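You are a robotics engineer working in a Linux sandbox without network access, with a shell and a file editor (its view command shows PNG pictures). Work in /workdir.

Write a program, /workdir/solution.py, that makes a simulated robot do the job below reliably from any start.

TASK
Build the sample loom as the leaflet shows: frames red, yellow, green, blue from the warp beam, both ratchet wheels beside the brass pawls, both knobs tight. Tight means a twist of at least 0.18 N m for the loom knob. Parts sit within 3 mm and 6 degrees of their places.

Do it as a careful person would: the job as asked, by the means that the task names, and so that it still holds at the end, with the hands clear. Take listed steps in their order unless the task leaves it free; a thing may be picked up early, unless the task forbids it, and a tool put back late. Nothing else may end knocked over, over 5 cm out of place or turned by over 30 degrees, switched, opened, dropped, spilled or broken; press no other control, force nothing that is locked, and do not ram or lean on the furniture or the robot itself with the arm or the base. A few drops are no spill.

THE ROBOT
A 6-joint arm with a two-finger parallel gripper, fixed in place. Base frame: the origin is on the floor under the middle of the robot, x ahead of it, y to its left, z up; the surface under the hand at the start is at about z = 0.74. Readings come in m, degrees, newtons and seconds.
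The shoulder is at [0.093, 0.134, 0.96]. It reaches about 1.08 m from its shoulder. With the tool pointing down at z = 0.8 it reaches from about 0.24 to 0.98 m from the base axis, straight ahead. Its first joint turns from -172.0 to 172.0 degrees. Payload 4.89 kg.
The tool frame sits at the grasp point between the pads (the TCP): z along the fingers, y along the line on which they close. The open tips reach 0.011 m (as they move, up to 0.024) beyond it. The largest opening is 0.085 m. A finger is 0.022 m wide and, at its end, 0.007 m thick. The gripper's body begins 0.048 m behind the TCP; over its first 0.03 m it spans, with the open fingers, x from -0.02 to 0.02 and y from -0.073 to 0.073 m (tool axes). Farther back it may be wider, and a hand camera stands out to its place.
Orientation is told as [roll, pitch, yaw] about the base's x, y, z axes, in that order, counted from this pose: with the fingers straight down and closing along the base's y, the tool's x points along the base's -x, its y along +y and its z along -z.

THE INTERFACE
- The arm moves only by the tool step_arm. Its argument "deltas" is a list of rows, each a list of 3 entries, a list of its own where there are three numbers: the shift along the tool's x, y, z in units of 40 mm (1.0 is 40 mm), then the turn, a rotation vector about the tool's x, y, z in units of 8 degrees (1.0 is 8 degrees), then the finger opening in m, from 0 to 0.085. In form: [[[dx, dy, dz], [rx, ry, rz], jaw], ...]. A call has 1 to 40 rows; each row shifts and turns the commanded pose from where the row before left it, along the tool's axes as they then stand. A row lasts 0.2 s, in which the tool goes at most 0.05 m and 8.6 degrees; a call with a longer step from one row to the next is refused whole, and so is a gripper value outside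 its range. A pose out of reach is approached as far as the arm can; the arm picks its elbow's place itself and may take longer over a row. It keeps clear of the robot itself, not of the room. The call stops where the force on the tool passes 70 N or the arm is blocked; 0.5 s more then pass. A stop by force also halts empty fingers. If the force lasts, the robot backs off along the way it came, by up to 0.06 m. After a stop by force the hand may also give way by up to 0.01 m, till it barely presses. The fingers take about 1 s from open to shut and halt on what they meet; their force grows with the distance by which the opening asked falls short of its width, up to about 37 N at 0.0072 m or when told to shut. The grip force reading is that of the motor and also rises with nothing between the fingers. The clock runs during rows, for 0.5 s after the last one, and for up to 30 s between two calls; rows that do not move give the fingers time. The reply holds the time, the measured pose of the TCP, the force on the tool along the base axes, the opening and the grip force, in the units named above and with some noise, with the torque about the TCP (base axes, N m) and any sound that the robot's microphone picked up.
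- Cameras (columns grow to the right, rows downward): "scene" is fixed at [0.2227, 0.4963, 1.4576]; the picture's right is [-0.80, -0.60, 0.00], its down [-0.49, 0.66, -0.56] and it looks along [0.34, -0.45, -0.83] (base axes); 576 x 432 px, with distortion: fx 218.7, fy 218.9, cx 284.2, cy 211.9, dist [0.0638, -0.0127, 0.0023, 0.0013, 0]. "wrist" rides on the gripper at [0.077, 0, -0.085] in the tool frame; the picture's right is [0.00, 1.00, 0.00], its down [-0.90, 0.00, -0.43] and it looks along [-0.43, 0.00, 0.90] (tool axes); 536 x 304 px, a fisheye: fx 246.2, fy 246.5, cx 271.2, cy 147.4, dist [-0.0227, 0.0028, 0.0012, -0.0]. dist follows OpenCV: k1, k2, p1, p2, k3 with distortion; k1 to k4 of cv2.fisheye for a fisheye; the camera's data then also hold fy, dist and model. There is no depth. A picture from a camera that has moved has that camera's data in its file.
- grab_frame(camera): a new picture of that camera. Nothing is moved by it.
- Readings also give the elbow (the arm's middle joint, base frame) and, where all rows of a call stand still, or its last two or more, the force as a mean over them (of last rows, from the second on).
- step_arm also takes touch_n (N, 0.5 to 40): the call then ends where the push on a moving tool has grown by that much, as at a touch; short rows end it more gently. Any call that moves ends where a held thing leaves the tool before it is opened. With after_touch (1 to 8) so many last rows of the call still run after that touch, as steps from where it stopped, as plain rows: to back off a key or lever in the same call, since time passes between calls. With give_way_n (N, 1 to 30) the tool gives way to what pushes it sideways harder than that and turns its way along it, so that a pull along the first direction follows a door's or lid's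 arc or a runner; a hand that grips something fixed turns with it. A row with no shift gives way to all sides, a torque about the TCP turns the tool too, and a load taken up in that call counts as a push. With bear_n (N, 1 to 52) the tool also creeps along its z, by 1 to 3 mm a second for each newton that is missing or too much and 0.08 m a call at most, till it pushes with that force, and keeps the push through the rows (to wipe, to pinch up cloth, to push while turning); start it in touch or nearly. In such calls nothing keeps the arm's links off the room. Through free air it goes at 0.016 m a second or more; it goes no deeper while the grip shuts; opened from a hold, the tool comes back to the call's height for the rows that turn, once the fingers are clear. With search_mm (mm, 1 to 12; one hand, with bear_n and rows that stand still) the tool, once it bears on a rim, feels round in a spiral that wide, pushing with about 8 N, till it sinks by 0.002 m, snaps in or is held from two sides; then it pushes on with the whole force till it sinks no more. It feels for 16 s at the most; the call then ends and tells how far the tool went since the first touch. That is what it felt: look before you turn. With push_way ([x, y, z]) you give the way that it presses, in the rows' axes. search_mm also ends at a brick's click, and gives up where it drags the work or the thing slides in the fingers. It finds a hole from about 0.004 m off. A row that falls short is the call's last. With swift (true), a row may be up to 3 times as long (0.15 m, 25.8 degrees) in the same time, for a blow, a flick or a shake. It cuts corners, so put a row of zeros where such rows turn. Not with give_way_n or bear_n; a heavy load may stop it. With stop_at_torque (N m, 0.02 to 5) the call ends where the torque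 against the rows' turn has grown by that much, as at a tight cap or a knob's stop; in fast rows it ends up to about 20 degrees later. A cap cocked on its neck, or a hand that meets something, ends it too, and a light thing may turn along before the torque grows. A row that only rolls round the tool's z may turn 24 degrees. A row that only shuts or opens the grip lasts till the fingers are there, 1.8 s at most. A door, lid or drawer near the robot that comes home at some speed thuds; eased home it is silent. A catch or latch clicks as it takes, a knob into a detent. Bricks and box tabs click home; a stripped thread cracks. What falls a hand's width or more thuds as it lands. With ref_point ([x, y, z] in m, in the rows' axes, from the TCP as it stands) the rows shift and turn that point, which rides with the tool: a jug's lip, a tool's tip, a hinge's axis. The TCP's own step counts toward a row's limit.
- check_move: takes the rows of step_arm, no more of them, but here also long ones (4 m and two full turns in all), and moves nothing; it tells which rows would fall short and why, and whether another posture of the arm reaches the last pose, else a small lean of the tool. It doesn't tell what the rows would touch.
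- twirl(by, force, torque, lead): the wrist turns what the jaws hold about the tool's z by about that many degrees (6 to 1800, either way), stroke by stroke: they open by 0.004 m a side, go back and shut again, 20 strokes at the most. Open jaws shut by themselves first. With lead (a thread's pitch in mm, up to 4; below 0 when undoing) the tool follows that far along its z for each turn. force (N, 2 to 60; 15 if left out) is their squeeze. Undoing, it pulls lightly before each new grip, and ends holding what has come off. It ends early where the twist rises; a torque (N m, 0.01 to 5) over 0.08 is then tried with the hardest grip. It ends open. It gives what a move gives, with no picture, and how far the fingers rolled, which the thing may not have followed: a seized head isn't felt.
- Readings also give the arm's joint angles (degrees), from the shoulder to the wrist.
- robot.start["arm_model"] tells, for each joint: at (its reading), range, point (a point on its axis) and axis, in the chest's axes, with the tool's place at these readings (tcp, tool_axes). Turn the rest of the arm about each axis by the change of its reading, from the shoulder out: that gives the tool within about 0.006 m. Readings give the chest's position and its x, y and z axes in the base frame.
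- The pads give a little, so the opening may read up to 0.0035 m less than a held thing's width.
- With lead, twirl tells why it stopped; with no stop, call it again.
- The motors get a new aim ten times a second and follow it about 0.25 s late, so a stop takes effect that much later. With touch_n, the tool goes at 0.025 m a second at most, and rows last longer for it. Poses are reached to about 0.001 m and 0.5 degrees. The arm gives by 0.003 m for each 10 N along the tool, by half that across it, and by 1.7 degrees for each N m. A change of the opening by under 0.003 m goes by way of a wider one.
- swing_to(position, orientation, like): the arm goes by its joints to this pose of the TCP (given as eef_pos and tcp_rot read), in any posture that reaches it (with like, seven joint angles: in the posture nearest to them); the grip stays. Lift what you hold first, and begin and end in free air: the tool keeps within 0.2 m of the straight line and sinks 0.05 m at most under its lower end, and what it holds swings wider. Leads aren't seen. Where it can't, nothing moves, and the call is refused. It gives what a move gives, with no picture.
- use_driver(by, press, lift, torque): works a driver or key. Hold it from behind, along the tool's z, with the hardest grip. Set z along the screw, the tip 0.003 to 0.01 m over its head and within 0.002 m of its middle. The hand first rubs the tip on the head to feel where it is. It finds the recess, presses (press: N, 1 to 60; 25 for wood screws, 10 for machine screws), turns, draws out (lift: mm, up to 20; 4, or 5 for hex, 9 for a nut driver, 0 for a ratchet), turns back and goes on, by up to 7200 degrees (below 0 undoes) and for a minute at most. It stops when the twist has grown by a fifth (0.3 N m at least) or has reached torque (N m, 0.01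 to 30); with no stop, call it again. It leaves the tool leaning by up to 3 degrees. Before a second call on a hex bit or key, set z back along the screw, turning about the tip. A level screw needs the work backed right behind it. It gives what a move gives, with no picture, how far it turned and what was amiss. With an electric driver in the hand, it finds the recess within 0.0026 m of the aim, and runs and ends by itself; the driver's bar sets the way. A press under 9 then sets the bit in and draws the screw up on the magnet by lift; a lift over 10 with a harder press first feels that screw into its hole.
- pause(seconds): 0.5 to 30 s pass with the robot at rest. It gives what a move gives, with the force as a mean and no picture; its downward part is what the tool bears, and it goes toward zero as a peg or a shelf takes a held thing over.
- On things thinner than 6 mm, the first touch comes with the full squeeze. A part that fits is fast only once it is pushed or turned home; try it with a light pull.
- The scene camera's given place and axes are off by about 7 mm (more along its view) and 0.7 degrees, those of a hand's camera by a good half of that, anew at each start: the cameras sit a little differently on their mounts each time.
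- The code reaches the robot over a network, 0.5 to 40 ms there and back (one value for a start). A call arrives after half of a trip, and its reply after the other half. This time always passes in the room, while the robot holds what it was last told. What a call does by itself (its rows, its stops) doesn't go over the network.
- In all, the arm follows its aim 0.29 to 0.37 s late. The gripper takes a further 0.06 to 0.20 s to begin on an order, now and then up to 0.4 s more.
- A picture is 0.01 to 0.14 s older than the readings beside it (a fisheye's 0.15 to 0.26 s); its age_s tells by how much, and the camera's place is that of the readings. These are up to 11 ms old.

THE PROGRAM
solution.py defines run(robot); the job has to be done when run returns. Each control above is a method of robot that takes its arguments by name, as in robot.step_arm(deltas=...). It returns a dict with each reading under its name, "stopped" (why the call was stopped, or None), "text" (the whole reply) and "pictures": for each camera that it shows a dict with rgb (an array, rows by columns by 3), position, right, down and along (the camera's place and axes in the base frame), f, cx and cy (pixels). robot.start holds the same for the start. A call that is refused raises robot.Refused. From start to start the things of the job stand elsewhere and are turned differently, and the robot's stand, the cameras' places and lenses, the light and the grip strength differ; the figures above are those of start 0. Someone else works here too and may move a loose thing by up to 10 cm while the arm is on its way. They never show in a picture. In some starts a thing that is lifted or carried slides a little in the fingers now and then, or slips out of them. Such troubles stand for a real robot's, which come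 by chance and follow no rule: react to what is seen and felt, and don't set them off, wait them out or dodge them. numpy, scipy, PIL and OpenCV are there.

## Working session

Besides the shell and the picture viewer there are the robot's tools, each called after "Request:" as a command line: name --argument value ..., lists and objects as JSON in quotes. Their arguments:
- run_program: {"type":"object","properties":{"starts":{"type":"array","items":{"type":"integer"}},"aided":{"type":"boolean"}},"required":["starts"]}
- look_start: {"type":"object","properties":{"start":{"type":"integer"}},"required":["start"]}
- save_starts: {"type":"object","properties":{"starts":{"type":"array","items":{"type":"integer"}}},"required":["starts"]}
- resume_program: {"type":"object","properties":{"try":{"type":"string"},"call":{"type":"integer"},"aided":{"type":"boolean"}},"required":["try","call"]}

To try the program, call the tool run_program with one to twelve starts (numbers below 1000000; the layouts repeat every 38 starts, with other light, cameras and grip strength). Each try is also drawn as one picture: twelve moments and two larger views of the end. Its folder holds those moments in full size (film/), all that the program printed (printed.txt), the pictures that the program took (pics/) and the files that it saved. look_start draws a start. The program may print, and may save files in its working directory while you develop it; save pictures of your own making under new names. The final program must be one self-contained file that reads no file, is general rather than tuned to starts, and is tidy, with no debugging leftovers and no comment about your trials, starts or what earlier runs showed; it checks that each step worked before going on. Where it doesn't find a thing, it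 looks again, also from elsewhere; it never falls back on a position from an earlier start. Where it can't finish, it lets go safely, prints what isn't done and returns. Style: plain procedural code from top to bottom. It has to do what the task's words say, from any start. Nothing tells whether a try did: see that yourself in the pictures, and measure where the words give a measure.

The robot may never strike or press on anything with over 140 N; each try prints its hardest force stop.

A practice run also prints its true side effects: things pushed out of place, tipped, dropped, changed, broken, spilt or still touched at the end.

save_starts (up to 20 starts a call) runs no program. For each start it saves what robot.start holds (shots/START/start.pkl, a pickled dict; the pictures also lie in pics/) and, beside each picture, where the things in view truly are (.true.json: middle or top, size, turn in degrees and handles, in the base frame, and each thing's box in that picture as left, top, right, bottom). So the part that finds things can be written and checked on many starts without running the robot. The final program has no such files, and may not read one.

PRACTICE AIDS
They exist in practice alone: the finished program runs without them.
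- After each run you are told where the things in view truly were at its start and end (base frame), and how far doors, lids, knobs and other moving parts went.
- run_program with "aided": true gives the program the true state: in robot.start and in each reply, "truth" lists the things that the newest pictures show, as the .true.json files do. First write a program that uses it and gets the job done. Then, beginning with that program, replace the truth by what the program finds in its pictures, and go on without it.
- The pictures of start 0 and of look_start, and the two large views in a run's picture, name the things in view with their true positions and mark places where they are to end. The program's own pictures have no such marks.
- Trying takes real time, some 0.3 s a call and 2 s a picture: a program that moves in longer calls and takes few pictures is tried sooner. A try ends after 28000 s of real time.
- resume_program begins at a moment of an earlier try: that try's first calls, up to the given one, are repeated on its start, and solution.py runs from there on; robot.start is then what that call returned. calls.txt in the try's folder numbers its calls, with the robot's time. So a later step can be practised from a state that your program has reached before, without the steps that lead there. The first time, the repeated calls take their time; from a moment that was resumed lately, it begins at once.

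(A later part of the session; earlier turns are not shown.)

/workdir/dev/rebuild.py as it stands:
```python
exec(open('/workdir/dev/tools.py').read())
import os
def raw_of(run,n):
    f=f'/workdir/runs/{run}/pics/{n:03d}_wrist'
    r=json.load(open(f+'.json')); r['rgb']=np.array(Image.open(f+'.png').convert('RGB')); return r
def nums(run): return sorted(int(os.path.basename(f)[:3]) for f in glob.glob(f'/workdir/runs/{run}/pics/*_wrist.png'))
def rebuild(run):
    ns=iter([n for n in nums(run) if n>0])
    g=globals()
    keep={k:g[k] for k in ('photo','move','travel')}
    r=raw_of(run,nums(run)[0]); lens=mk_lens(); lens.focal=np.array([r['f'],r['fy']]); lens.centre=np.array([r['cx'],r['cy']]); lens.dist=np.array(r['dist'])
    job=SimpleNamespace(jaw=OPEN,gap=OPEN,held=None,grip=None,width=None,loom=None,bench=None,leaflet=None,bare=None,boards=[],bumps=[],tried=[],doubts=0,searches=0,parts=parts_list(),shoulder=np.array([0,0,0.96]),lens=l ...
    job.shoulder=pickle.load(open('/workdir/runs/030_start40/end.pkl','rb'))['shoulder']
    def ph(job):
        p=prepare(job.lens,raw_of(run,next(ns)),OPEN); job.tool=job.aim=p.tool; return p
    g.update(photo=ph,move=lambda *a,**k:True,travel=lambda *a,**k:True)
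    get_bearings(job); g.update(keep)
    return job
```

```bash
cd /workdir; diff -ru dev/src_v11 src; cat dev/t_free.py; cat dev/jobs.py; cat dev/t1153.py
```

```text
diff -ru dev/src_v11/b_models.py src/b_models.py
--- dev/src_v11/b_models.py	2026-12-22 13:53:26.156078298 +0000
+++ src/b_models.py	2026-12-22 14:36:49.656345785 +0000
@@ -188,6 +188,7 @@
 BOARDS = [board_model(120, ((14, 26), (114, 126)), (-109, 109), 33),
           board_model(130, ((-34, -26), (114, 122)), (-122, -8), 40)]
 LEAFLET = model([box((-210, 210), (0, 310), (-3, 0), "paper")], 10)
+LEAFLET_BULK = model([box((-210, 210), (0, 310), (-150, 5), "any")], 200)
 LEAFLET_SLOPE = 59
 BENCH_LENGTH, BENCH_DEPTH = 1.32, 0.78
 
diff -ru dev/src_v11/e_motion.py src/e_motion.py
--- dev/src_v11/e_motion.py	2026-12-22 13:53:26.156166588 +0000
+++ src/e_motion.py	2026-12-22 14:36:49.655603694 +0000
@@ -49,10 +49,15 @@
     return np.array(balls)
 
 
-def assembly(job, but=None):
+def finger_ribs(gap):
+    """Points on the ribs behind the pads, which count where the fingers reach into a narrow gap."""
+    return np.array([(x, side * (gap / 2 + 0.0125), tip_reach(gap) - back)
+                     for side in (1, -1) for x in (-0.007, 0.007) for back in (0.009, 0.015, 0.021, 0.027)])
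+
+
+def assembly(job):
     """The shapes and poses of the loom and of the parts that are in it."""
-    return [(LOOM, job.loom)] + [(item.shape, job.loom @ item.place) for item in job.parts
-                                 if item.done and item is not but]
+    return [(LOOM, job.loom)] + [(item.shape, job.loom @ item.place) for item in job.parts if item.done]
 
 
 def scenery(job):
diff -ru dev/src_v11/f_survey.py src/f_survey.py
--- dev/src_v11/f_survey.py	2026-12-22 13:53:26.156137188 +0000
+++ src/f_survey.py	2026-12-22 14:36:49.656408475 +0000
@@ -1,6 +1,6 @@
 # ---------------------------------------------------------------- looking round
 
-GOOD_FIT = 0.42
+GOOD_FIT, SURE_FIT = 0.42, 0.7
 MOUNT_SIGMA = (5, 5, 8, 0.6, 0.6, 0.6)
 
 
@@ -77,10 +77,10 @@
 
 
 def is_taken(job, item, pose):
-    """Whether the loom or another part is known to be at this pose."""
+    """Whether the loom, the leaflet or another part is known to be at this pose."""
     points = carry(pose, item.shape.points)
     sunk = np.any([distance_to(shape, carry(inverse(other), points)) < -0.003
-                   for shape, other in assembly(job)], axis=0)
+                   for shape, other in assembly(job) + [(LEAFLET_BULK, job.leaflet)] if other is not None], axis=0)
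     return sunk.mean() > 0.15 or any(overlaps(pose, other) for other in job.parts
                                      if other is not item and other.pose is not None)
 
diff -ru dev/src_v11/g_pick.py src/g_pick.py
--- dev/src_v11/g_pick.py	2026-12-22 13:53:26.156150218 +0000
+++ src/g_pick.py	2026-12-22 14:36:49.656098204 +0000
@@ -142,10 +142,12 @@
         cost += 25 * sum(np.abs(tool - other).max(axis=0) @ [3, 0, 3, 100] < 1 for other in job.tried)
         opening = min(width + air, OPEN)
         way = [tool @ shift(z=-back) for back in (0, 0.01, 0.02, 0.04, 0.07)] + [raised(tool, 0.03)]
-        if cost >= best[0] or min(*clearance(job, way, opening), *clearance(job, [tool], width, item)) < 0.5 * MM:
+        ribs = finger_ribs(opening)
+        if (cost >= best[0] or clearance(job, way, opening, load=ribs).min() < 0.5 * MM
+                or clearance(job, [tool], width, item)[0] < 0.5 * MM):
             continue
         beside = [tool @ shift(x, y, -0.004) for x, y in ((0.004, 0), (-0.004, 0), (0, 0.004), (0, -0.004))]
-        cost += max(0, 2 * MM - clearance(job, beside, opening, item).min()) / MM * 4
+        cost += max(0, 2 * MM - clearance(job, beside, opening, item, ribs).min()) / MM * 4
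         grip = square_in_hand(item, inverse(tool) @ pose)
         if cost < best[0] and (room_in_place(job, item, grip).max() > 0 if direct
                                else resting_tools(job, item, grip, width, turns - progress)):
@@ -199,6 +201,21 @@
     return best if best[1] > quality + 0.1 else (pose, quality)
 
 
+def improved_fits(job, item, pictures, fits):
+    """These fits, the best first, after trying poses scattered around them till one leaves no doubt."""
+    random = np.random.default_rng(0)
+    spread = np.r_[np.array([4, 4, 4] if item.kind == "knob" else [15, 9, 9]) * MM,
+                   np.array([30, 30, 0] if item.kind == "knob" else [40, 6, 6]) * DEG]
+    for rank in random.geometric(0.3, 150) - 1:
+        fits.sort(key=lambda result: -result[1])
+        if rank < len(fits) and fits[rank][1] > 0.15 and fits[0][1] < SURE_FIT:
+            guess = fits[rank][0] @ twist(random.normal(0, spread) * random.uniform(0.4, 1.4))
+            pose, quality = judge(pictures, item, guess, (12, 8, 5, 3, 2), scenery(job))
+            if quality > fits[rank][1] and not is_taken(job, item, pose):
+                fits[rank] = pose, quality
+    return sorted(fits, key=lambda result: -result[1])
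+
+
 def tumbled_fits(job, item, pictures, middle):
     """The poses near this point at which the pictures may show the part, each with its quality, the best first."""
     place = job.loom @ item.place
@@ -206,7 +223,7 @@
     if np.linalg.norm((middle - job.loom[:3, 3])[:2]) < 0.28:
         poses += tumbled_poses(pictures, item, middle, assembly(job), True) + [place, raised(place, item.drop)]
     fits = [best_way_up(pictures, item, pose, (8, 5, 3, 2), scenery(job)) for pose in poses]
-    return sorted([result for result in fits if not is_taken(job, item, result[0])], key=lambda result: -result[1])
+    return improved_fits(job, item, pictures, [result for result in fits if not is_taken(job, item, result[0])])
 
 
 def last_seen(job, item):
diff -ru dev/src_v11/i_room.py src/i_room.py
--- dev/src_v11/i_room.py	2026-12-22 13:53:26.156196768 +0000
+++ src/i_room.py	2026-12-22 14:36:49.655964024 +0000
@@ -38,8 +38,9 @@
     tools = np.array([shift(*tip) @ lean for tip in tips[::len(tips) // 300 + 1] for lean in leans]).reshape(-1, 4, 4)
     for other in job.tried:
         tools = tools[np.linalg.norm((tools - other)[:, :3, 3], axis=1) > 0.015]
-    room = np.min([clearance(job, tools @ shift(z=-back), 0) for back in (0, 0.02, 0.06)]
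-                  + [clearance(job, shift(*share * step) @ tools, 0, item) for share in (0.25, 0.5, 0.75, 1)], axis=0)
+    way_in = [clearance(job, tools @ shift(z=-back), 0, load=finger_ribs(0)) for back in (0, 0.02, 0.06)]
+    draw = [clearance(job, shift(*share * step) @ tools, 0, item, finger_ribs(0)) for share in (0.25, 0.5, 0.75, 1)]
+    room = np.min(way_in + draw, axis=0)
     tools, room = tools[room > 0.0015], room[room > 0.0015]
     askew = np.linalg.norm(np.cross(tools[:, :3, 3] - item.pose[:3, 3], unit(step)), axis=1)
     return tools[(np.minimum(room, 0.004) - 0.01 * askew).argmax()] if len(tools) else None
exec(open('/workdir/dev/tools.py').read())
import re,os
for f in sorted(glob.glob('/workdir/runs/030_*/log.txt')+glob.glob('/workdir/runs/028_*/log.txt')):
    run=f.split('/')[-2]; last=None; lastj=None
    for l in open(f):
        m=re.match(r' *#(\d+) photo',l)
        if m: last=int(m.group(1))
        m=re.match(r' *> rake_clear (.*)',l)
        if m:
            name=m.group(1).strip()
            ns=[n for n in photos(run) if n<=last][-2:]
            ps=[st(run,n) for n in ns]; job=ps[-1][1]; it=job.by[name]
            if it.pose is None: print(run,name,'none'); continue
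            p,q=judge([p for p,_ in ps],it,it.pose,(16,10,6,3,2),scenery(job))
            if q>0.4: it.pose=p
            t=time.time(); steps=freeing_steps(job,it); got=None
            for k,s in enumerate(steps):
                tool=raking_tool(job,it,s)
                if tool is not None: got=k,s*1000,round(angle_between(tool[:3,2],-UP)); break
            print(run,name,last,f'q {q:.2f}',desc(it.pose),len(steps),got,f'{time.time()-t:.1f}s',flush=True)
exec(open('/workdir/dev/rebuild.py').read())
def all_jobs():
    out={}
    for run in open('/tmp/last.txt').read().split():
        f=f'/workdir/dev/jobs/{run}.pkl'
        if os.path.exists(f):
            job=pickle.load(open(f,'rb')); job.boards=[(BOARDS[i],p) for i,p in job.boards]
        else:
            ps=photos(run)
            if len(ps)<20: continue
            _,job=st(run,ps[18])
            if getattr(job,'bare',None) is None: continue
        job.bare=(job.bare[0],job.bare[1]>0); job.held=None; out[run]=job
    return out
def grips(job):
    by={p.name:p for p in job.parts}; out=[]
    def g(name,rest_i,offset,pitch,turns):
        item=by[name]; rest=item.rests[rest_i][1]; half=half_sizes(item,rest); sink=0.011*abs(np.sin(pitch*DEG)); lean=turn('y',pitch)
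        if item.kind=='roller': touch=shift(x=-offset)@lean@shift(z=-0.01+sink/2)
        else: touch=shift(-offset,0,max(-0.004 if item.kind=='knob' else half[2]-0.0205,0.0025-half[2]+sink))@lean
        tool=rest.T@touch@DOWN@shift(z=-tip_reach(2*half[1]))
        return item,square_in_hand(item,inverse(tool)),2*half[1],turns
    return [[g('warp beam',0,0.01,0,0)],[g('red heddle frame',0,0,0,0)],[g('red heddle frame',4,0.053,s*48,1) for s in (1,-1)],[g('red heddle frame',2,0.029,s*48,0) for s in (1,-1)],
            [g('back cross beam',0,0.055,16,0)],[g('castle board',0,0.008,0,0)],[g('first knob',2,0,s*48,0) for s in (1,-1)]]
exec(open('/workdir/dev/tools.py').read())
run='032_start1153'; ims=[]
for ns in ((291,293,295),(301,303),(330,332),(351,353)):
    ps=[st(run,n) for n in ns]; job=ps[-1][1]; pics=[p for p,_ in ps]; it=job.by['castle board']; place=job.loom@it.place
    t=time.time()
    res=sorted([judge(pics,it,place@shift(0,y,0.012)@turn('x',r),(12,8,5,3,2),scenery(job))+(y,r) for y in (-0.018,0,0.018) for r in (-25,0,25)],key=lambda r:-r[1])
    print(ns,f'{(time.time()-t)/9:.2f}s each')
    for p,q,y,r in res[:6]: print(f'  {q:.2f}',six(inverse(place)@p),y,r)
    ims+=[label(draw(p,[(it.shape,res[0][0])],z=2,crop=(440,400)),n) for p,n in zip(pics,ns)]
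grid(ims,3)
```

```bash
cd /workdir; cat src/a_head.py src/e_motion.py src/f_survey.py
```

```text
"""Builds the sample loom: rollers, heddle frames, reed, reed rail, cross beams, castle board, knobs.

Everything is found with the wrist camera, by fitting the edges of solid models to its pictures.
Poses are 4 x 4 matrices in metres; the models are written in millimetres.
"""
from itertools import product
from types import SimpleNamespace

import cv2
import numpy as np
from scipy import ndimage
from scipy.spatial.transform import Rotation

MM = 0.001
DEG = np.pi / 180
TABLE_Z = 0.74
UP = np.array([0.0, 0.0, 1.0])


# ---------------------------------------------------------------- poses

def shift(x=0.0, y=0.0, z=0.0):
    pose = np.eye(4)
    pose[:3, 3] = x, y, z
    return pose


def turn(axis, degrees):
    pose = np.eye(4)
    pose[:3, :3] = Rotation.from_euler(axis, degrees, degrees=True).as_matrix()
    return pose


def twist(six):
    """The pose of a shift followed by a rotation vector."""
    pose = shift(*six[:3])
    pose[:3, :3] = cv2.Rodrigues(np.array(six[3:], float))[0]
    return pose


def raised(pose, height):
    return shift(z=height) @ pose


def untwist(pose):
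    return np.r_[pose[:3, 3], Rotation.from_matrix(pose[:3, :3]).as_rotvec()]


def inverse(pose):
    return np.linalg.inv(pose)


def carry(pose, points):
    return np.asarray(points) @ pose[:3, :3].T + pose[:3, 3]


def unit(vectors):
    return vectors / (np.linalg.norm(vectors, axis=-1, keepdims=True) + 1e-12)


def heading(vector):
    return np.degrees(np.arctan2(vector[1], vector[0]))


def wrap(degrees):
    return (degrees + 180) % 360 - 180


def angle_between(a, b):
    return np.degrees(np.arccos(np.clip(unit(a) @ unit(b), -1, 1)))


# ---------------------------------------------------------------- room for the arm

DOWN = turn("y", 180)
OPEN = 0.085
STRETCH_RANGE = 0.23, 0.812
WRIST_RANGE = 168
SHOULDER_LIMIT = -108
TABLE = model([box((-2000, 2000), (-2000, 2000), (-500, 0), "table")], 2000)
WALLS = model([box((side * 665, side * 2000), (-2000, 2000), (-500, 2000), "any") for side in (1, -1)], 2000)
NO_LOAD = np.zeros((0, 3))
BUMP = model([box((-12, 12), (-5, 5), (-30, 0), "any")], 20)


class Setback(Exception):
    """A step did not work; the text says how."""


def arm_for(job, tools):
    """For each tool pose: the first and last joint angles and the three corners of the wrist."""
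    wrist = tools[:, :3, 3] - 0.242 * tools[:, :3, 2]
    x, y = (wrist - job.shoulder)[:, :2].T
    first = np.arctan2(y, x) - np.arcsin(0.134 / np.maximum(np.hypot(x, y), 0.134))
    side = np.c_[-np.sin(first), np.cos(first), 0 * first]
    back = unit(np.cross(side, tools[:, :3, 2]))
    last = np.arctan2(-(back * tools[:, :3, 1]).sum(axis=1), (back * tools[:, :3, 0]).sum(axis=1))
    corners = np.stack([wrist, wrist + 0.1 * back, wrist + 0.1 * back - 0.134 * side], axis=1)
    return first / DEG, last / DEG, corners


def overreach(job, tools):
    """For each tool pose, how far it lies beyond what the arm can do; below 0 within."""
    first, last, corners = arm_for(job, np.asarray(tools))
    stretch = np.linalg.norm(corners[:, 2] - job.shoulder, axis=1)
    return np.max([STRETCH_RANGE[0] - stretch, stretch - STRETCH_RANGE[1], (np.abs(last) - WRIST_RANGE) * MM,
                   (SHOULDER_LIMIT - first) * MM], axis=0)


def hand_balls(gap):
    """Balls (x, y, z, radius) in the tool's frame that cover the hand and its camera, with some air."""
    tip, pad = tip_reach(gap), gap / 2
    balls = [(0, 0, z, 0.046) for z in np.arange(-0.095, -0.25, -0.025)]
    balls += [(0.085, y, -0.1, 0.03) for y in (-0.008, 0.008)] + [(0.05, 0, -0.11, 0.028), (-0.04, 0, -0.11, 0.022)]
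    for side in (1, -1):
        balls += [(x, side * (pad + 0.0036), tip - back, 0.0036)
                  for x in (-0.0075, 0, 0.0075) for back in (0.0036, 0.011, 0.019, 0.027)]
        for x in (-0.005, 0.005):
            balls += [(x, side * (pad + 0.014), tip - 0.046, 0.015), (x, side * (0.04 + 0.2 * gap), -0.06, 0.019),
                      (x, side * 0.015, -0.068, 0.02)]
    return np.array(balls)


def finger_ribs(gap):
    """Points on the ribs behind the pads, which count where the fingers reach into a narrow gap."""
    return np.array([(x, side * (gap / 2 + 0.0125), tip_reach(gap) - back)
                     for side in (1, -1) for x in (-0.007, 0.007) for back in (0.009, 0.015, 0.021, 0.027)])


def assembly(job):
    """The shapes and poses of the loom and of the parts that are in it."""
    return [(LOOM, job.loom)] + [(item.shape, job.loom @ item.place) for item in job.parts if item.done]


def scenery(job):
    """The assembly, and the slotted walls of the boards."""
    return assembly(job) + [(shape.walls, pose) for shape, pose in job.boards]


def lying_about(job, but=None):
    """The shapes and poses of the loose parts."""
    return [(item.shape, item.pose) for item in job.parts
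            if not (item.done or item is but or item is job.held or item.pose is None)]


def obstacles(job, but):
    """The shapes and poses of all that the arm is known to have around it."""
    things = [(TABLE, shift(z=TABLE_Z)), (WALLS, job.bench), (LEAFLET, job.leaflet)] + scenery(job) + job.bumps
    things += [(shape, raised(pose, -0.004)) for shape, pose in job.boards] + lying_about(job, but)
    return [(shape, pose) for shape, pose in things if pose is not None]


def hand_and_load(tools, gap, load):
    """The centres and radii of balls that cover the hand, and these points of its load, at each tool pose."""
    balls = np.vstack([hand_balls(gap), np.c_[load, np.zeros(len(load))]])
    return np.einsum("nij,bj->nbi", tools[:, :3, :3], balls[:, :3]) + tools[:, None, :3, 3], balls[:, 3]


def clearance(job, tools, gap, but=None, load=NO_LOAD, leeway=0.0):
    """For each tool pose, the least distance from the arm, and its load, to anything; -1 out of reach."""
    tools = np.asarray(tools)
    centres, radii = hand_and_load(tools, gap, load)
    centres, radii = np.concatenate([centres, arm_for(job, tools)[2]], axis=1), np.r_[radii, [0.075] * 3]
    least = np.full(centres.shape[:2], 0.05)
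    for shape, pose in obstacles(job, but):
        points = carry(inverse(pose), centres)
        near = (np.maximum(shape.low - points, points - shape.high).max(axis=2) - radii) < least
        if near.any():
            distance = distance_to(shape, points[near]) - np.broadcast_to(radii, near.shape)[near]
            least[near] = np.minimum(least[near], distance)
    return np.where(overreach(job, tools) <= leeway, least.min(axis=1), -1)


# ---------------------------------------------------------------- moving

def take_reading(job, reading):
    job.reading, job.gap = reading, reading["finger_gap"]
    job.tool = shift(*reading["eef_pos"]) @ turn("xyz", reading["tcp_rot"]) @ DOWN


def lean_and_yaw(tool):
    """The tool's orientation as a turn about the vertical followed by a lean."""
    lean = unit(np.cross(tool[:3, 2], UP)) * angle_between(-UP, tool[:3, 2]) * DEG
    return lean, heading(-(twist(np.r_[0, 0, 0, -lean]) @ tool)[:3, 0])


def line(job, start, goal, step):
    """The poses after start on a straight way to goal; the hand turns the way that the wrist allows."""
    (lean, yaw), (last_lean, last_yaw) = lean_and_yaw(start), lean_and_yaw(goal)
    first, last, _ = arm_for(job, np.array([start, goal]))
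    spin = wrap(last_yaw - yaw)
    spin += 360 * round((first[1] - first[0] - last[1] + last[0] - spin) / 360)
    way = goal[:3, 3] - start[:3, 3]
    count = int(max(np.linalg.norm(way) / step, (abs(spin) + np.linalg.norm(last_lean - lean) / DEG) / 8)) + 1
    return [twist(np.r_[start[:3, 3] + share * way, lean + share * (last_lean - lean)]) @ turn("z", yaw + share * spin)
            @ DOWN for share in np.arange(1, count + 1) / count]


def follow(job, poses, **options):
    """Moves through the poses and tells whether it got through with no stop.

    The joints stick a little, so the aim is drawn part of the way to where the tool truly is.
    """
    steps = [untwist(inverse(a) @ b) for a, b in zip([job.aim] + poses, poses + poses[-1:])]
    rows = [[(step[:3] / 0.04).tolist(), (step[3:] / (8 * DEG)).tolist(), job.jaw] for step in steps]
    for first in range(0, len(rows), 40):
        take_reading(job, job.robot.step_arm(deltas=rows[first:first + 40], **options))
        job.aim = job.tool
        if job.held and job.gap < job.width - 0.006:
            job.held.pose, job.held.strayed_to = None, carry(job.tool, job.grip[:3, 3])
            job.held = None
            raise Setback("it slipped out of the fingers")
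        if job.reading["stopped"]:
            return False
    lag = untwist(inverse(poses[-1]) @ job.tool)
    if np.linalg.norm(lag[:3]) > 0.01 or np.linalg.norm(lag[3:]) > 3 * DEG:
        job.aim = poses[-1] if np.linalg.norm(job.reading["contact_force"]) > 8 else job.tool
        raise Setback("the arm does not get there")
    job.aim = poses[-1] @ twist(lag * 0.25)
    return True


def move(job, goal, step=0.02, **options):
    return follow(job, line(job, job.aim, goal, step), **options)


def feel_towards(job, goal, step, force):
    """Goes to the goal unless it meets this force twice at one spot."""
    before = None
    while not move(job, goal, step, touch_n=force):
        if before is not None and np.linalg.norm(job.tool[:3, 3] - before) < 1.2 * MM:
            return False
        before = job.tool[:3, 3]
    return True


def set_jaw(job, opening):
    job.jaw = float(np.clip(opening, 0, OPEN))
    take_reading(job, job.robot.step_arm(deltas=[[[0, 0, 0], [0, 0, 0], job.jaw]]))


def load_points(job):
    """Points of the held part, in the tool's frame."""
    return carry(job.grip, job.held.shape.points[::7]) if job.held else NO_LOAD


def depth_on_bench(job, points):
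    """How far these points are behind the bench's front edge."""
    return carry(inverse(job.bench), points)[..., 1]


def low_routes(job, goal):
    """Ways up to the goal that keep the held part low, and well inside the bench's edge, as far as they can."""
    if not job.held or goal[2, 3] < job.tool[2, 3] + 0.05:
        return []
    low = raised(job.tool, max(TABLE_Z + 0.07 - carry(job.tool, load_points(job))[:, 2].min(), 0))
    way, routes = line(job, low, goal, 0.012), []
    for share in (0.75, 0.55, 0.35, 0.15, 0):
        via = way[int(share * len(way))]
        inward = max(0.2 - depth_on_bench(job, via[:3, 3]), 0)
        via = shift(*job.bench[:3, 1] * inward + UP * (low - via)[2, 3]) @ via
        routes += [[low, via, raised(via, (top - via)[2, 3]), top, goal] for top in (goal, raised(goal, 0.02))]
    return routes


def clear_route(job, goal):
    """The corners of the lowest way to the goal that is clear: up and towards the robot, across, and down."""
    routes = low_routes(job, goal) + [[goal]]
    for height, pull in product((0.92, 0.96, 1.0, 1.05, 1.1), (0, 0.025, 0.06, 0.15)):
        routes.append([shift(*pull * unit(job.shoulder - end[:3, 3])[:2], max(height - end[2, 3], 0)) @ end
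                       for end in (job.tool, goal)] + [goal])
    gap, load = job.width if job.held else job.jaw, load_points(job)
    leeway = max(overreach(job, [job.tool, goal]).max() + MM, 0)
    ends = clearance(job, [job.tool, goal], gap, load=load, leeway=leeway)
    best = -np.inf, None
    for route in routes:
        poses = [pose for a, b in zip([job.tool] + route, route) for pose in line(job, a, b, 0.012)]
        places = np.array([pose[:3, 3] for pose in poses])
        wanted = np.minimum(0.03, np.minimum(*[room - 0.002 + 0.3 * np.linalg.norm(places - end[:3, 3], axis=1)
                                               for room, end in zip(ends, (job.tool, goal))]))
        room = clearance(job, poses, gap, load=load, leeway=leeway)
        spare = (room - wanted).min()
        if spare >= 0:
            return route
        if spare > best[0] and room.min() > min(ends.min(), 0.005) - 0.003:
            best = spare, route
    if best[1] is None:
        raise Setback("there is no clear way")
    return best[1]


def travel(job, goal):
    poses, start = [], job.aim
    for corner in clear_route(job, goal):
        poses += line(job, start, corner, 0.03 if job.held else 0.04) + [corner]
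        start = corner
    if not follow(job, poses):
        raise Setback("the arm was stopped on its way: " + job.reading["stopped"])


def settle(job, goal, point, tolerance):
    """Goes to the goal, then shifts the hand till this point of the tool's frame is right across the fingers."""
    move(job, goal, 0.008)
    for _ in range(3):
        miss = carry(goal, point) - carry(job.tool, point)
        miss -= goal[:3, 2] * (miss @ goal[:3, 2])
        if np.linalg.norm(miss) < tolerance:
            break
        move(job, shift(*miss * 0.8) @ job.aim)


def photo(job):
    raw = job.robot.grab_frame(camera="wrist")["pictures"]["wrist"]
    return prepare(job.lens, raw, job.gap)


def picture_from(job, tools, least_room):
    """A list with a picture from the first of these poses that has room, or an empty one."""
    room = np.minimum(clearance(job, tools, OPEN), least_room + 0.015)
    if room.max() < least_room:
        return []
    try:
        travel(job, tools[room.argmax()])
    except Setback as setback:
        print(f"Looking from where the arm got to: {setback}")
    return [photo(job)]


# ---------------------------------------------------------------- looking round

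GOOD_FIT, SURE_FIT = 0.42, 0.7
MOUNT_SIGMA = (5, 5, 8, 0.6, 0.6, 0.6)


def looking_down(place, yaw, tilt):
    return shift(*place) @ turn("z", yaw) @ turn("y", tilt) @ DOWN


def look_for_loom(job):
    """Finds the loom from high up, from further places if need be."""
    fits = []
    for bearing in (-25, -45, -5):
        place = carry(turn("z", bearing), (0.53, 0, 1.12))
        move(job, looking_down(place, bearing, 10), 0.04)
        fits.append(find_loom([photo(job)], place, 1.5))
        if fits[-1][1] > 0.4:
            break
    pose, quality = max(fits, key=lambda result: result[1])
    if quality < 0.25:
        raise Setback("the loom is not to be seen")
    return pose


def calibrate(job):
    """Looks at the loom from four sides, which gives its exact pose and the camera's exact mount."""
    middle = job.loom[:3, 3] * [1, 1, 0] + UP * 0.98
    bearing = heading(middle) - 14
    spins = np.clip((heading(job.loom[:3, 0]) - bearing) % 90 + np.arange(-180, 180, 90), -155, 155)
    pictures = []
    for yaw, tilt in zip(bearing + spins, (0, 14, 0, 14)):
        move(job, looking_down(middle + carry(turn("z", yaw), (0.02, 0, 0)), yaw, tilt), 0.04)
        pictures.append(photo(job))
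    results = []
    for flip, depth in product((0, 180), (0, -0.007, 0.007)):
        job.lens.correction = shift(z=depth)
        pose, quality = fit(pictures, LOOM, job.loom @ turn("z", flip), FLAT, (18, 12, 12, 8, 5, 3, 2),
                            mount_sigma=MOUNT_SIGMA)
        results.append((quality, pose, job.lens.correction))
    quality, job.loom, job.lens.correction = max(results, key=lambda result: result[0])
    if quality < 0.35:
        raise Setback("the loom does not show clearly")
    return pictures


def survey(job):
    """Pictures of the bench from above."""
    pictures = []
    for distance, aside in ((0.70, 22), (0.48, 30), (0.48, 0), (0.48, -22), (0.48, -44), (0.70, -32), (0.70, -12)):
        yaw = max(heading(job.loom[:3, 3]) + aside, -79)
        pictures += picture_from(job, [looking_down(carry(turn("z", yaw), (distance, 0, 1.08)), yaw, 5)], 0.02)
    return pictures


def survey_the_back(job):
    """Pictures of the back of the bench, which the fingers hide from above."""
    pictures = []
    for along in (0.38, 0.1, -0.25):
        pictures += picture_from(job, [job.bench @ looking_down((along, depth, 0.34), 90, -22)
                                       for depth in (0.2, 0.12, 0.04, -0.04, -0.12)], 0.02)
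    return pictures


def look_at(job, point, spin, distance):
    """A list with a picture of the table around this point, with the hand turned by about this spin."""
    spot = shift(*point[:2], TABLE_Z) @ turn("z", heading(point))
    views = [spot @ turn("yx", (-back, aside)) @ turn("z", spin * share) @ shift(-0.03, 0, distance) @ DOWN
             for back in (0, 12, 25, 40) for aside in (0, 20, -20) for share in (1, 0.6)]
    return picture_from(job, views, 0.01)


def overlaps(pose, other):
    """Whether a part at this pose would be the other part over again."""
    parallel = other.kind == "knob" or abs(pose[:3, 0] @ other.pose[:3, 0]) > 0.95
    return parallel and (np.abs(carry(inverse(other.pose), pose[:3, 3])) < other.half + 0.003).all()


def is_taken(job, item, pose):
    """Whether the loom, the leaflet or another part is known to be at this pose."""
    points = carry(pose, item.shape.points)
    sunk = np.any([distance_to(shape, carry(inverse(other), points)) < -0.003
                   for shape, other in assembly(job) + [(LEAFLET_BULK, job.leaflet)] if other is not None], axis=0)
    return sunk.mean() > 0.15 or any(overlaps(pose, other) for other in job.parts
                                     if other is not item and other.pose is not None)


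def backdrop(job):
    """What may hide a loose part, or be mistaken for one."""
    return [(LOOM_BULK, job.loom)] + assembly(job)[1:] + [(LEAFLET, job.leaflet)] * (job.leaflet is not None)


def sort_out(job, pictures, but=None):
    """Finds the loose parts and their boards; where two parts claim one spot, the better fit has it.

    The spot where a part was last seen counts as a weak fit. Returns all the claims, the best first.
    """
    found, claims = {}, []
    for item in job.parts:
        if not (item.done or item is but):
            if id(item.shape) not in found:
                found[id(item.shape)] = find_part(pictures, item, job.bench, backdrop(job))
            claims += [(quality, item, pose) for pose, quality in found[id(item.shape)] if quality > 0.12]
            claims += [(0.3, item, item.pose)] * (item.pose is not None)
            item.pose = None
    claims.sort(key=lambda claim: -claim[0])
    for _, item, pose in claims:
        if item.pose is None and not is_taken(job, item, pose):
            item.pose = pose
    job.boards = find_boards(pictures, job.bench, backdrop(job) + lying_about(job))
    return claims


def get_bearings(job):
    """Finds the loom, the bench, the leaflet and the loose parts."""
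    job.lens.correction, job.lens.margin = np.eye(4), 19
    job.loom = look_for_loom(job)
    close = calibrate(job)
    job.lens.margin = 7
    pictures = survey(job)
    job.loom, _ = fit(close + pictures, LOOM, job.loom, FLAT, (3, 2, 2), mount_sigma=MOUNT_SIGMA)
    job.bench = find_bench(pictures, job.loom[:3, 3])
    pictures += survey_the_back(job)
    job.leaflet = find_leaflet(pictures, job.bench, [(LOOM_BULK, job.loom)])
    job.bare = map_bare_table(pictures, job.bench)
    sort_out(job, pictures)
```

```bash
cd /workdir; cat src/g_pick.py
```

```text
# ---------------------------------------------------------------- choosing a grasp

STEEPEST_LEAN = 62
OFFSETS = {"roller": (10, 0, 20, -15, 36, -36, 50, -50), "frame": (0, 8, -8, 16, -18, 28, -28, 40, 50),
           "bar": (8, 0, 20, -15, 36, -36, 55, -55, 72), "knob": (0,)}


def square_in_hand(item, grip):
    """The pads centre the part between them and turn its sides flat against them."""
    grip = spun(item, grip, np.array([0, np.copysign(1, -grip[0, 0]), 0]))
    across = grip[:3, np.abs(grip[1, :3]).argmax()]
    square = twist(np.r_[0, 0, 0, np.cross(across, [0, np.sign(across[1]), 0])]) @ grip
    square[:3, 3] = grip[:3, 3] * [1, 0, 1]
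    return square


def ways_into_place(job, item):
    """The poses at which the part is in its place, each with a spin of its own."""
    place = job.loom @ item.place
    if item.kind == "roller":
        return [place @ turn("x", roll) for roll in (0, 10, -10)]
    return [place @ turn("z", spin) for spin in range(0, 360, 30 if item.kind == "knob" else 180)]


def room_in_place(job, item, grip):
    """For each way into its place, the room that the arm has when it holds the part like this."""
    tools = [way @ inverse(grip) for way in ways_into_place(job, item)]
    if item.kind == "knob" and (angle_between(grip[:3, 2], -UP) > 4 or grip[2, 3] > 0.024):
        return np.full(len(tools), -1.0)
    return np.minimum(*[clearance(job, [raised(tool, height) for tool in tools], 2 * item.half[1], but=item)
                        for height in (0, item.drop + 0.03)])


def strain(job, points):
    """How far these points are from the distance at which the arm works best."""
    return np.abs(np.linalg.norm((points - job.shoulder)[..., :2], axis=-1) - 0.52)


def map_cells(job, points):
    return (points - job.bare[0][0, 0]) @ job.bench[:3, :2] / MAP_CELL


def free_ground(job, item):
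    """The points of the table and of the boards on it, and for each how far around it there is room for this part."""
    points, bare = job.bare
    level = bare.astype(np.uint8)
    for things, value in ((job.boards, 2), (assembly(job) + lying_about(job, item), 0)):
        for shape, pose in things:
            cells = map_cells(job, carry(pose, shape.points)).round().astype(np.int32)
            cv2.fillConvexPoly(level, cv2.convexHull(cells), value)
            cv2.polylines(level, cells[:, None], True, 0, 2)
    free = cv2.distanceTransform(np.pad(level, 1), cv2.DIST_L2, 5)[1:-1, 1:-1] * MAP_CELL
    return points + (level == 2)[..., None] * UP * PLATE * MM, free


def best_and_some(ranked, count):
    """At most count of these: all of the first, and ever fewer of the later ones."""
    return ranked[np.unique(np.geomspace(1, len(ranked), count).astype(int)) - 1] if len(ranked) > count else ranked


def roomy_tools(job, item, tool, gap, load):
    """Poses like this one, which is given over the origin, at free places all over the bench; each with its cost."""
    points, free = free_ground(job, item)
    spots = points[::4, ::4][((free > 0.012) & (strain(job, points) < 0.42))[::4, ::4]]
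    tools, room = [], []
    for yaw in range(0, 360, 20):
        tools.append(np.tile(turn("z", yaw) @ tool, (len(spots), 1, 1)))
        (centres,), radii = hand_and_load(tools[-1][:1], gap, load)
        low = centres[:, 2] - radii < 0.035
        room.append((sample(free, map_cells(job, spots[:, None] + centres[low])) - radii[low]).min(axis=1))
        tools[-1][:, :3, 3] += spots
    tools, room = np.vstack(tools), np.concatenate(room)
    cost = 0.08 * strain(job, tools[:, :3, 3]) + 3e-5 * np.abs(arm_for(job, tools)[1]) - np.minimum(room, 0.03)
    cost += 0.3 * np.maximum(0.14 - depth_on_bench(job, tools[:, :3, 3]), 0)
    fine = np.flatnonzero((room > 0.008) & (overreach(job, tools) < 0))
    chosen = best_and_some(fine[np.argsort(cost[fine])], 300)
    return tools[chosen], cost[chosen]


def resting_tools(job, item, grip, width, most_turns, give=0.0):
    """Tool poses that set the part down on free ground, at most so many turns from upright, the best first.

    With give, the finger tips may meet the ground that much before the part does.
    """
    load, balls = carry(grip, item.shape.points[::7]), hand_balls(width + 0.01)
    for turns in range(most_turns + 1):
        options = []
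        for rest in [rest for count, rest in item.rests if count == turns]:
            tool = raised(rest, -carry(rest, item.shape.points)[:, 2].min()) @ inverse(grip)
            air = (carry(tool, balls[:, :3])[:, 2] - balls[:, 3]).min() + give
            if angle_between(tool[:3, 2], -UP) > STEEPEST_LEAN or air < 0.5 * MM:
                continue
            tools, cost = roomy_tools(job, item, tool, width + 0.02, load)
            above = np.tile(job.bench @ looking_down(UP, 90, 0), (len(tools), 1, 1))
            above[:, :3, 3] = (tools @ grip)[:, :3, 3] * [1, 1, 0] + (TABLE_Z + 0.2) * UP
            room = clearance(job, raised(tools, 0.04), width + 0.02, item, load)
            fine = (room > 0.008) & (clearance(job, raised(tools, give), width + 0.01, item) > 0.5 * MM)
            fine &= clearance(job, above, OPEN, item) > 0.03
            options += zip((cost - 0.5 * np.minimum(room, 0.03))[fine], tools[fine])
        if options:
            return [tool for _, tool in sorted(options, key=lambda option: option[0])]
    return []


def grasp_options(item, turns, half, turning):
    """Ways to hold the part, as (cost, offset along it, flip, pitch, roll, air beside the pads), the best first."""
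    ends = max(half[0] / MM - 11, 0) * (item.kind != "knob")
    offsets = (ends, -ends) if turning else [offset for offset in OFFSETS[item.kind] if abs(offset) <= ends]
    flips = range(0, 360, 20) if item.kind == "knob" and turns != 1 else (0, 180)
    rolls = (0, 10, -10, 18, -18, 24, -24, 30, -30, 36, -36) if item.kind == "roller" else (0,)
    pitches = (32, 40, 48, 56) if turning else (0, 8, 16, 24, 32, 40, 48)
    return sorted({(abs(offset - offsets[0]) * 0.5 * (not turning) + pitch + 0.7 * abs(roll) + 20 - air,
                    offset * MM, flip, side * pitch, roll, air * MM)
                   for offset in offsets for flip in flips for roll in rolls for air in (20, 12, 7)
                   for pitch in pitches for side in (1, -1)})


def best_grasp(job, item, stance, progress, like=None):
    """The best grasp of the part in this stance, or None.

    With progress, it takes an upright part straight into its place and brings any other a turn nearer to upright.
    Without, it serves to lay the part somewhere else.
    """
    turns, frame, rest = stance
    direct, pose = progress and turns == 0, frame @ rest if turns else frame
    half = half_sizes(item, rest)
    width = 2 * half[1]
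    best = np.inf, None
    for cost, offset, flip, pitch, roll, air in grasp_options(item, turns, half, progress and turns > 0):
        if cost >= best[0]:
            break
        lean = turn("x", roll) @ turn("y", pitch)
        sink = 0.011 * abs(np.sin(pitch * DEG))
        if item.kind == "roller":
            touch = shift(x=-offset) @ lean @ shift(z=-0.01 * (1 - abs(roll) / 50) + sink / 2)
        else:
            depth = -0.004 if item.kind == "knob" else half[2] - 0.0205
            touch = shift(-offset, 0, max(depth, 0.0025 - half[2] + sink)) @ lean
        tool = frame @ turn("z", flip) @ touch @ DOWN @ shift(z=-tip_reach(width))
        _, last, _ = arm_for(job, np.array([tool, job.tool if like is None else like]))
        cost += abs(last[0] - last[1]) / (60 if like is None else 10) + 60 * abs(tool[2, 1]) * (item.kind == "knob")
        cost += 25 * sum(np.abs(tool - other).max(axis=0) @ [3, 0, 3, 100] < 1 for other in job.tried)
        opening = min(width + air, OPEN)
        way = [tool @ shift(z=-back) for back in (0, 0.01, 0.02, 0.04, 0.07)] + [raised(tool, 0.03)]
        ribs = finger_ribs(opening)
        if (cost >= best[0] or clearance(job, way, opening, load=ribs).min() < 0.5 * MM
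                or clearance(job, [tool], width, item)[0] < 0.5 * MM):
            continue
        beside = [tool @ shift(x, y, -0.004) for x, y in ((0.004, 0), (-0.004, 0), (0, 0.004), (0, -0.004))]
        cost += max(0, 2 * MM - clearance(job, beside, opening, item, ribs).min()) / MM * 4
        grip = square_in_hand(item, inverse(tool) @ pose)
        if cost < best[0] and (room_in_place(job, item, grip).max() > 0 if direct
                               else resting_tools(job, item, grip, width, turns - progress)):
            best = cost, SimpleNamespace(tool=tool, pose=pose, opening=opening, width=width, direct=direct)
    return best[1]


def plan_grasp(job, item, like=None):
    for progress, stance in product((True, False), sorted(stances(item, item.pose), key=lambda stance: stance[0])):
        grasp = best_grasp(job, item, stance, progress, like)
        if grasp:
            return grasp
    return None


# ---------------------------------------------------------------- picking up

def look_closely(job, item, grasp):
    """Two pictures of the part: one from aside, one from over the grasp."""
    middle = item.pose[:3, 3]
    aims = [grasp.tool] if grasp else [looking_down(middle + 0.05 * UP, heading(middle) + yaw, tilt)
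                                       for tilt in (0, -15, 15, -30, 30) for yaw in (0, 90, -90)]
    pictures = []
    for views in ([shift(-0.02, side * aside, -back) for back in (0.13, 0.09, 0.17) for aside in (0.07, 0.04)
                   for side in (1, -1)], [shift(z=-back) for back in (0.07, 0.09, 0.05, 0.12)]):
        pictures += picture_from(job, [aim @ view for aim in aims for view in views], 0.004)
    return pictures


def best_way_up(pictures, item, pose, reaches, blockers):
    """The best fit, with its quality, among this pose and those that look much the same from afar."""
    poses = [pose]
    if item.kind == "knob":
        poses += [shift(*pose[:3, 3]) @ turn("z", yaw) @ turn("y", tilt)
                  for tilt in (0, 45, 90, 180) for yaw in range(0, 360, 45 if tilt % 180 else 360)]
    elif item.kind == "roller":
        poses += [pose @ turn("z", 180)]
    elif item.kind == "bar":
        level = heading(np.cross(UP, pose[:3, 0]) @ pose[:3, 1:3])
        poses += [pose @ turn("x", level + roll) for roll in (0, 90)]
    return max((judge(pictures, item, start, reaches, blockers) for start in poses), key=lambda result: result[1])


def best_slide(job, item, pictures, pose, quality):
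    """A long part's sides fit even where it has slid lengthwise, so a middling fit is tried all along its length."""
    if item.kind == "knob" or not 0.2 < quality < 0.8:
        return pose, quality
    fits = [judge(pictures, item, pose @ shift(slide), (12, 8, 5, 3, 2), scenery(job))
            for slide in np.linspace(-0.09, 0.09, 14)]
    best = max(fits, key=lambda result: result[1])
    return best if best[1] > quality + 0.1 else (pose, quality)


def improved_fits(job, item, pictures, fits):
    """These fits, the best first, after trying poses scattered around them till one leaves no doubt."""
    random = np.random.default_rng(0)
    spread = np.r_[np.array([4, 4, 4] if item.kind == "knob" else [15, 9, 9]) * MM,
                   np.array([30, 30, 0] if item.kind == "knob" else [40, 6, 6]) * DEG]
    for rank in random.geometric(0.3, 150) - 1:
        fits.sort(key=lambda result: -result[1])
        if rank < len(fits) and fits[rank][1] > 0.15 and fits[0][1] < SURE_FIT:
            guess = fits[rank][0] @ twist(random.normal(0, spread) * random.uniform(0.4, 1.4))
            pose, quality = judge(pictures, item, guess, (12, 8, 5, 3, 2), scenery(job))
            if quality > fits[rank][1] and not is_taken(job, item, pose):
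                fits[rank] = pose, quality
    return sorted(fits, key=lambda result: -result[1])


def tumbled_fits(job, item, pictures, middle):
    """The poses near this point at which the pictures may show the part, each with its quality, the best first."""
    place = job.loom @ item.place
    poses = tumbled_poses(pictures, item, middle, assembly(job), False)
    if np.linalg.norm((middle - job.loom[:3, 3])[:2]) < 0.28:
        poses += tumbled_poses(pictures, item, middle, assembly(job), True) + [place, raised(place, item.drop)]
    fits = [best_way_up(pictures, item, pose, (8, 5, 3, 2), scenery(job)) for pose in poses]
    return improved_fits(job, item, pictures, [result for result in fits if not is_taken(job, item, result[0])])


def last_seen(job, item):
    return [] if item.pose is None else [item.pose]


def look_around(job, item):
    """The poses that the part may have near the place to which it has strayed."""
    if item.strayed_to is None:
        return []
    pictures = [picture for spin in (-90, 0, 90) for picture in look_at(job, item.strayed_to, spin, 0.26)]
    fits = tumbled_fits(job, item, pictures, item.strayed_to) if len(pictures) > 1 else []
    return [pose for pose, quality in fits if quality > max(0.15, fits[0][1] / 2)][:3]


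def look_everywhere(job, item):
    """The poses that the part may have anywhere on the bench, which is seen from another side at each search."""
    spots = [(along, depth, 0) for depth, way in ((0.1, 1), (0.36, -1)) for along in way * np.linspace(-0.5, 0.5, 5)]
    spin = (0, 90, -90)[job.searches % 3]
    claims = sort_out(job, [picture for spot in carry(job.bench, spots) for picture in look_at(job, spot, spin, 0.3)])
    return [pose for _, owner, pose in claims if owner is item and not is_taken(job, item, pose)][:4]


def check_boards(job, pictures, point):
    """Measures anew where the boards near this point lie."""
    for index, (shape, pose) in enumerate(job.boards):
        if np.linalg.norm(pose[:2, 3] - point[:2]) < 0.22:
            pose, quality = fit(pictures, shape, pose, FLAT, (12, 8, 5, 3, 2), assembly(job) + lying_about(job))
            if quality > GOOD_FIT:
                job.boards[index] = shape, pose


def exact_pose(job, item, grasp):
    """The part's pose from close by, or None if it is not where it is taken to be."""
    pictures = look_closely(job, item, grasp)
    if not pictures:
        return None
    check_boards(job, pictures, item.pose[:3, 3])
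    fits = [best_slide(job, item, pictures, *best_way_up(pictures, item, item.pose, (16, 10, 6, 3, 2), scenery(job)))]
    if item.strayed_to is not None and len(pictures) > 1 and fits[0][1] < 0.62:
        fits += [(pose, quality - 0.05) for pose, quality in tumbled_fits(job, item, pictures, item.pose[:3, 3])
                 if np.linalg.norm(pose[:3, 3] - item.pose[:3, 3]) < 0.05]
    pose, quality = max(fits, key=lambda result: result[1])
    return pose if min(quality, judge(pictures[-1:], item, pose, (2,), scenery(job))[1]) > GOOD_FIT else None


def locate(job, item):
    """Finds the part, wherever it has got to, and returns a grasp for it, or None if there is no room for one.

    A part that has strayed may have pushed others, so the bench is then surveyed anew.
    """
    if job.jaw < OPEN:
        if clearance(job, [job.tool], OPEN, leeway=1)[0] < 0.01:
            move(job, raised(job.aim, 0.04))
        set_jaw(job, OPEN)
    for search in (last_seen, look_around, look_everywhere):
        for guess in search(job, item):
            item.pose = guess
            grasp = plan_grasp(job, item)
            item.pose = exact_pose(job, item, grasp)
            if item.pose is None:
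                item.strayed_to, job.bumps = guess[:3, 3], []
                continue
            for twin in [other for other in job.parts if other is not item and other.shape is item.shape]:
                if twin.pose is not None and overlaps(item.pose, twin):
                    twin.pose, twin.strayed_to = None, item.strayed_to
            if search is look_around:
                sort_out(job, survey(job) + survey_the_back(job), but=item)
            return plan_grasp(job, item, grasp and grasp.tool)
    job.searches += 1
    raise Setback("it is not to be found")


def back_off(job, trouble):
    move(job, job.tool @ shift(z=-0.05))
    raise Setback(trouble)


def reach_in(job, tool):
    """Feels the fingers' way down to this pose, and notes where they meet something."""
    if not feel_towards(job, tool, 0.003, 3.5):
        if (tool[:3, 3] - job.tool[:3, 3]) @ tool[:3, 2] > 0.005:
            job.bumps += [(BUMP, job.tool @ shift(0, side * (job.jaw / 2 + 0.0035), tip_reach(job.jaw)) @ DOWN)
                          for side in (1, -1)]
            back_off(job, "a finger met something")
        move(job, job.tool @ shift(z=-0.002))


def take_hold(job, item, grasp):
    tool, way = grasp.tool, grasp.tool[:3, 2]
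    job.jaw = grasp.opening
    job.tried.append(tool)
    aside = np.linalg.norm(np.cross(job.tool[:3, 3] - tool[:3, 3], way))
    if aside > 0.02 or angle_between(job.tool[:3, 0], tool[:3, 0]) > 10:
        travel(job, tool @ shift(z=-0.06))
    settle(job, tool @ shift(z=-0.032), (0, 0, 0.02), 1.2 * MM)
    pictures = [photo(job)]
    pose, quality = best_slide(job, item, pictures, *judge(pictures, item, item.pose, (5, 3, 2), scenery(job)))
    if quality < 0.3 or np.linalg.norm(np.cross(pose[:3, 3] - item.pose[:3, 3], way)) > 0.004:
        back_off(job, "it is no longer where it was")
    reach_in(job, tool)
    set_jaw(job, 0)
    job.grip, job.width = square_in_hand(item, inverse(job.tool) @ grasp.pose), grasp.width
    if abs(job.gap + 0.0015 - grasp.width) > 0.0035 or check_grip(job, item, photo(job)) < 0.25:
        set_jaw(job, grasp.opening)
        back_off(job, "the fingers did not shut on it as planned")
    job.held = item


def pick_up(job, item, grasp):
    take_hold(job, item, grasp)
    if item.kind == "knob" and is_home(job, item):
        unscrew(job)
    if not feel_towards(job, raised(job.aim, 0.03), 0.006, 10):
        let_go(job, item)
        raise Setback("it does not come free")


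def check_grip(job, item, picture):
    """Measures anew how the part sits in the fingers, where it may have slid or tipped, and tells how well it shows.

    A frame held by a bar shows edge-on, so there only its outline is trusted, and only close to where it was.
    """
    edge_on, pads = job.width < 0.01, shift(z=tip_reach(job.gap) - 0.008)
    slips = [(0, 0)] if edge_on else product((0, 0.005, 0.01), (0,) if item.kind == "knob" else (0, -6, 6, -12, 12))
    fits = []
    for slide, tip in slips:
        grip = pads @ shift(z=slide) @ turn("y", tip) @ inverse(pads) @ job.grip
        fits.append(fit([picture], item.shape, picture.tool @ grip, (0.1 if edge_on else 1.2, 0.5, 4, 0.4, 3, 0.4),
                        (12, 8, 5, 3, 2), assembly(job), pivot=inverse(grip) @ pads, creases=not edge_on))
        if fits[0][1] > 0.6:
            break
    best = max(fits, key=lambda result: result[1])
    pose, quality = best if best[1] > fits[0][1] + 0.18 else fits[0]
    if quality > 0.3:
        job.grip = inverse(picture.tool) @ pose
    return quality


def grip_is_sure(job, item, picture):
    """Measures the grip anew and tells whether the picture leaves no doubt about it.

    Of a frame that is held edge-on, it is the end towards the camera that gives away a tilt.
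    """
    before = job.grip
    quality = check_grip(job, item, picture)
    if job.width > 0.01:
        return quality > 0.3
    edges = visible_edges(picture, item.shape, picture.tool @ job.grip, creases=False)
    end = (np.abs(edges.tangents[:, 1]) > 0.9) & (carry(job.grip, edges.points)[:, 0] > 0)
    if end.any() and np.median(match_edges(picture, edges, picture.tool @ job.grip, 2).score[end]) < 0.15:
        return False
    return quality > 0.62 and angle_between(before[:3, 2], job.grip[:3, 2]) < 3.5
```

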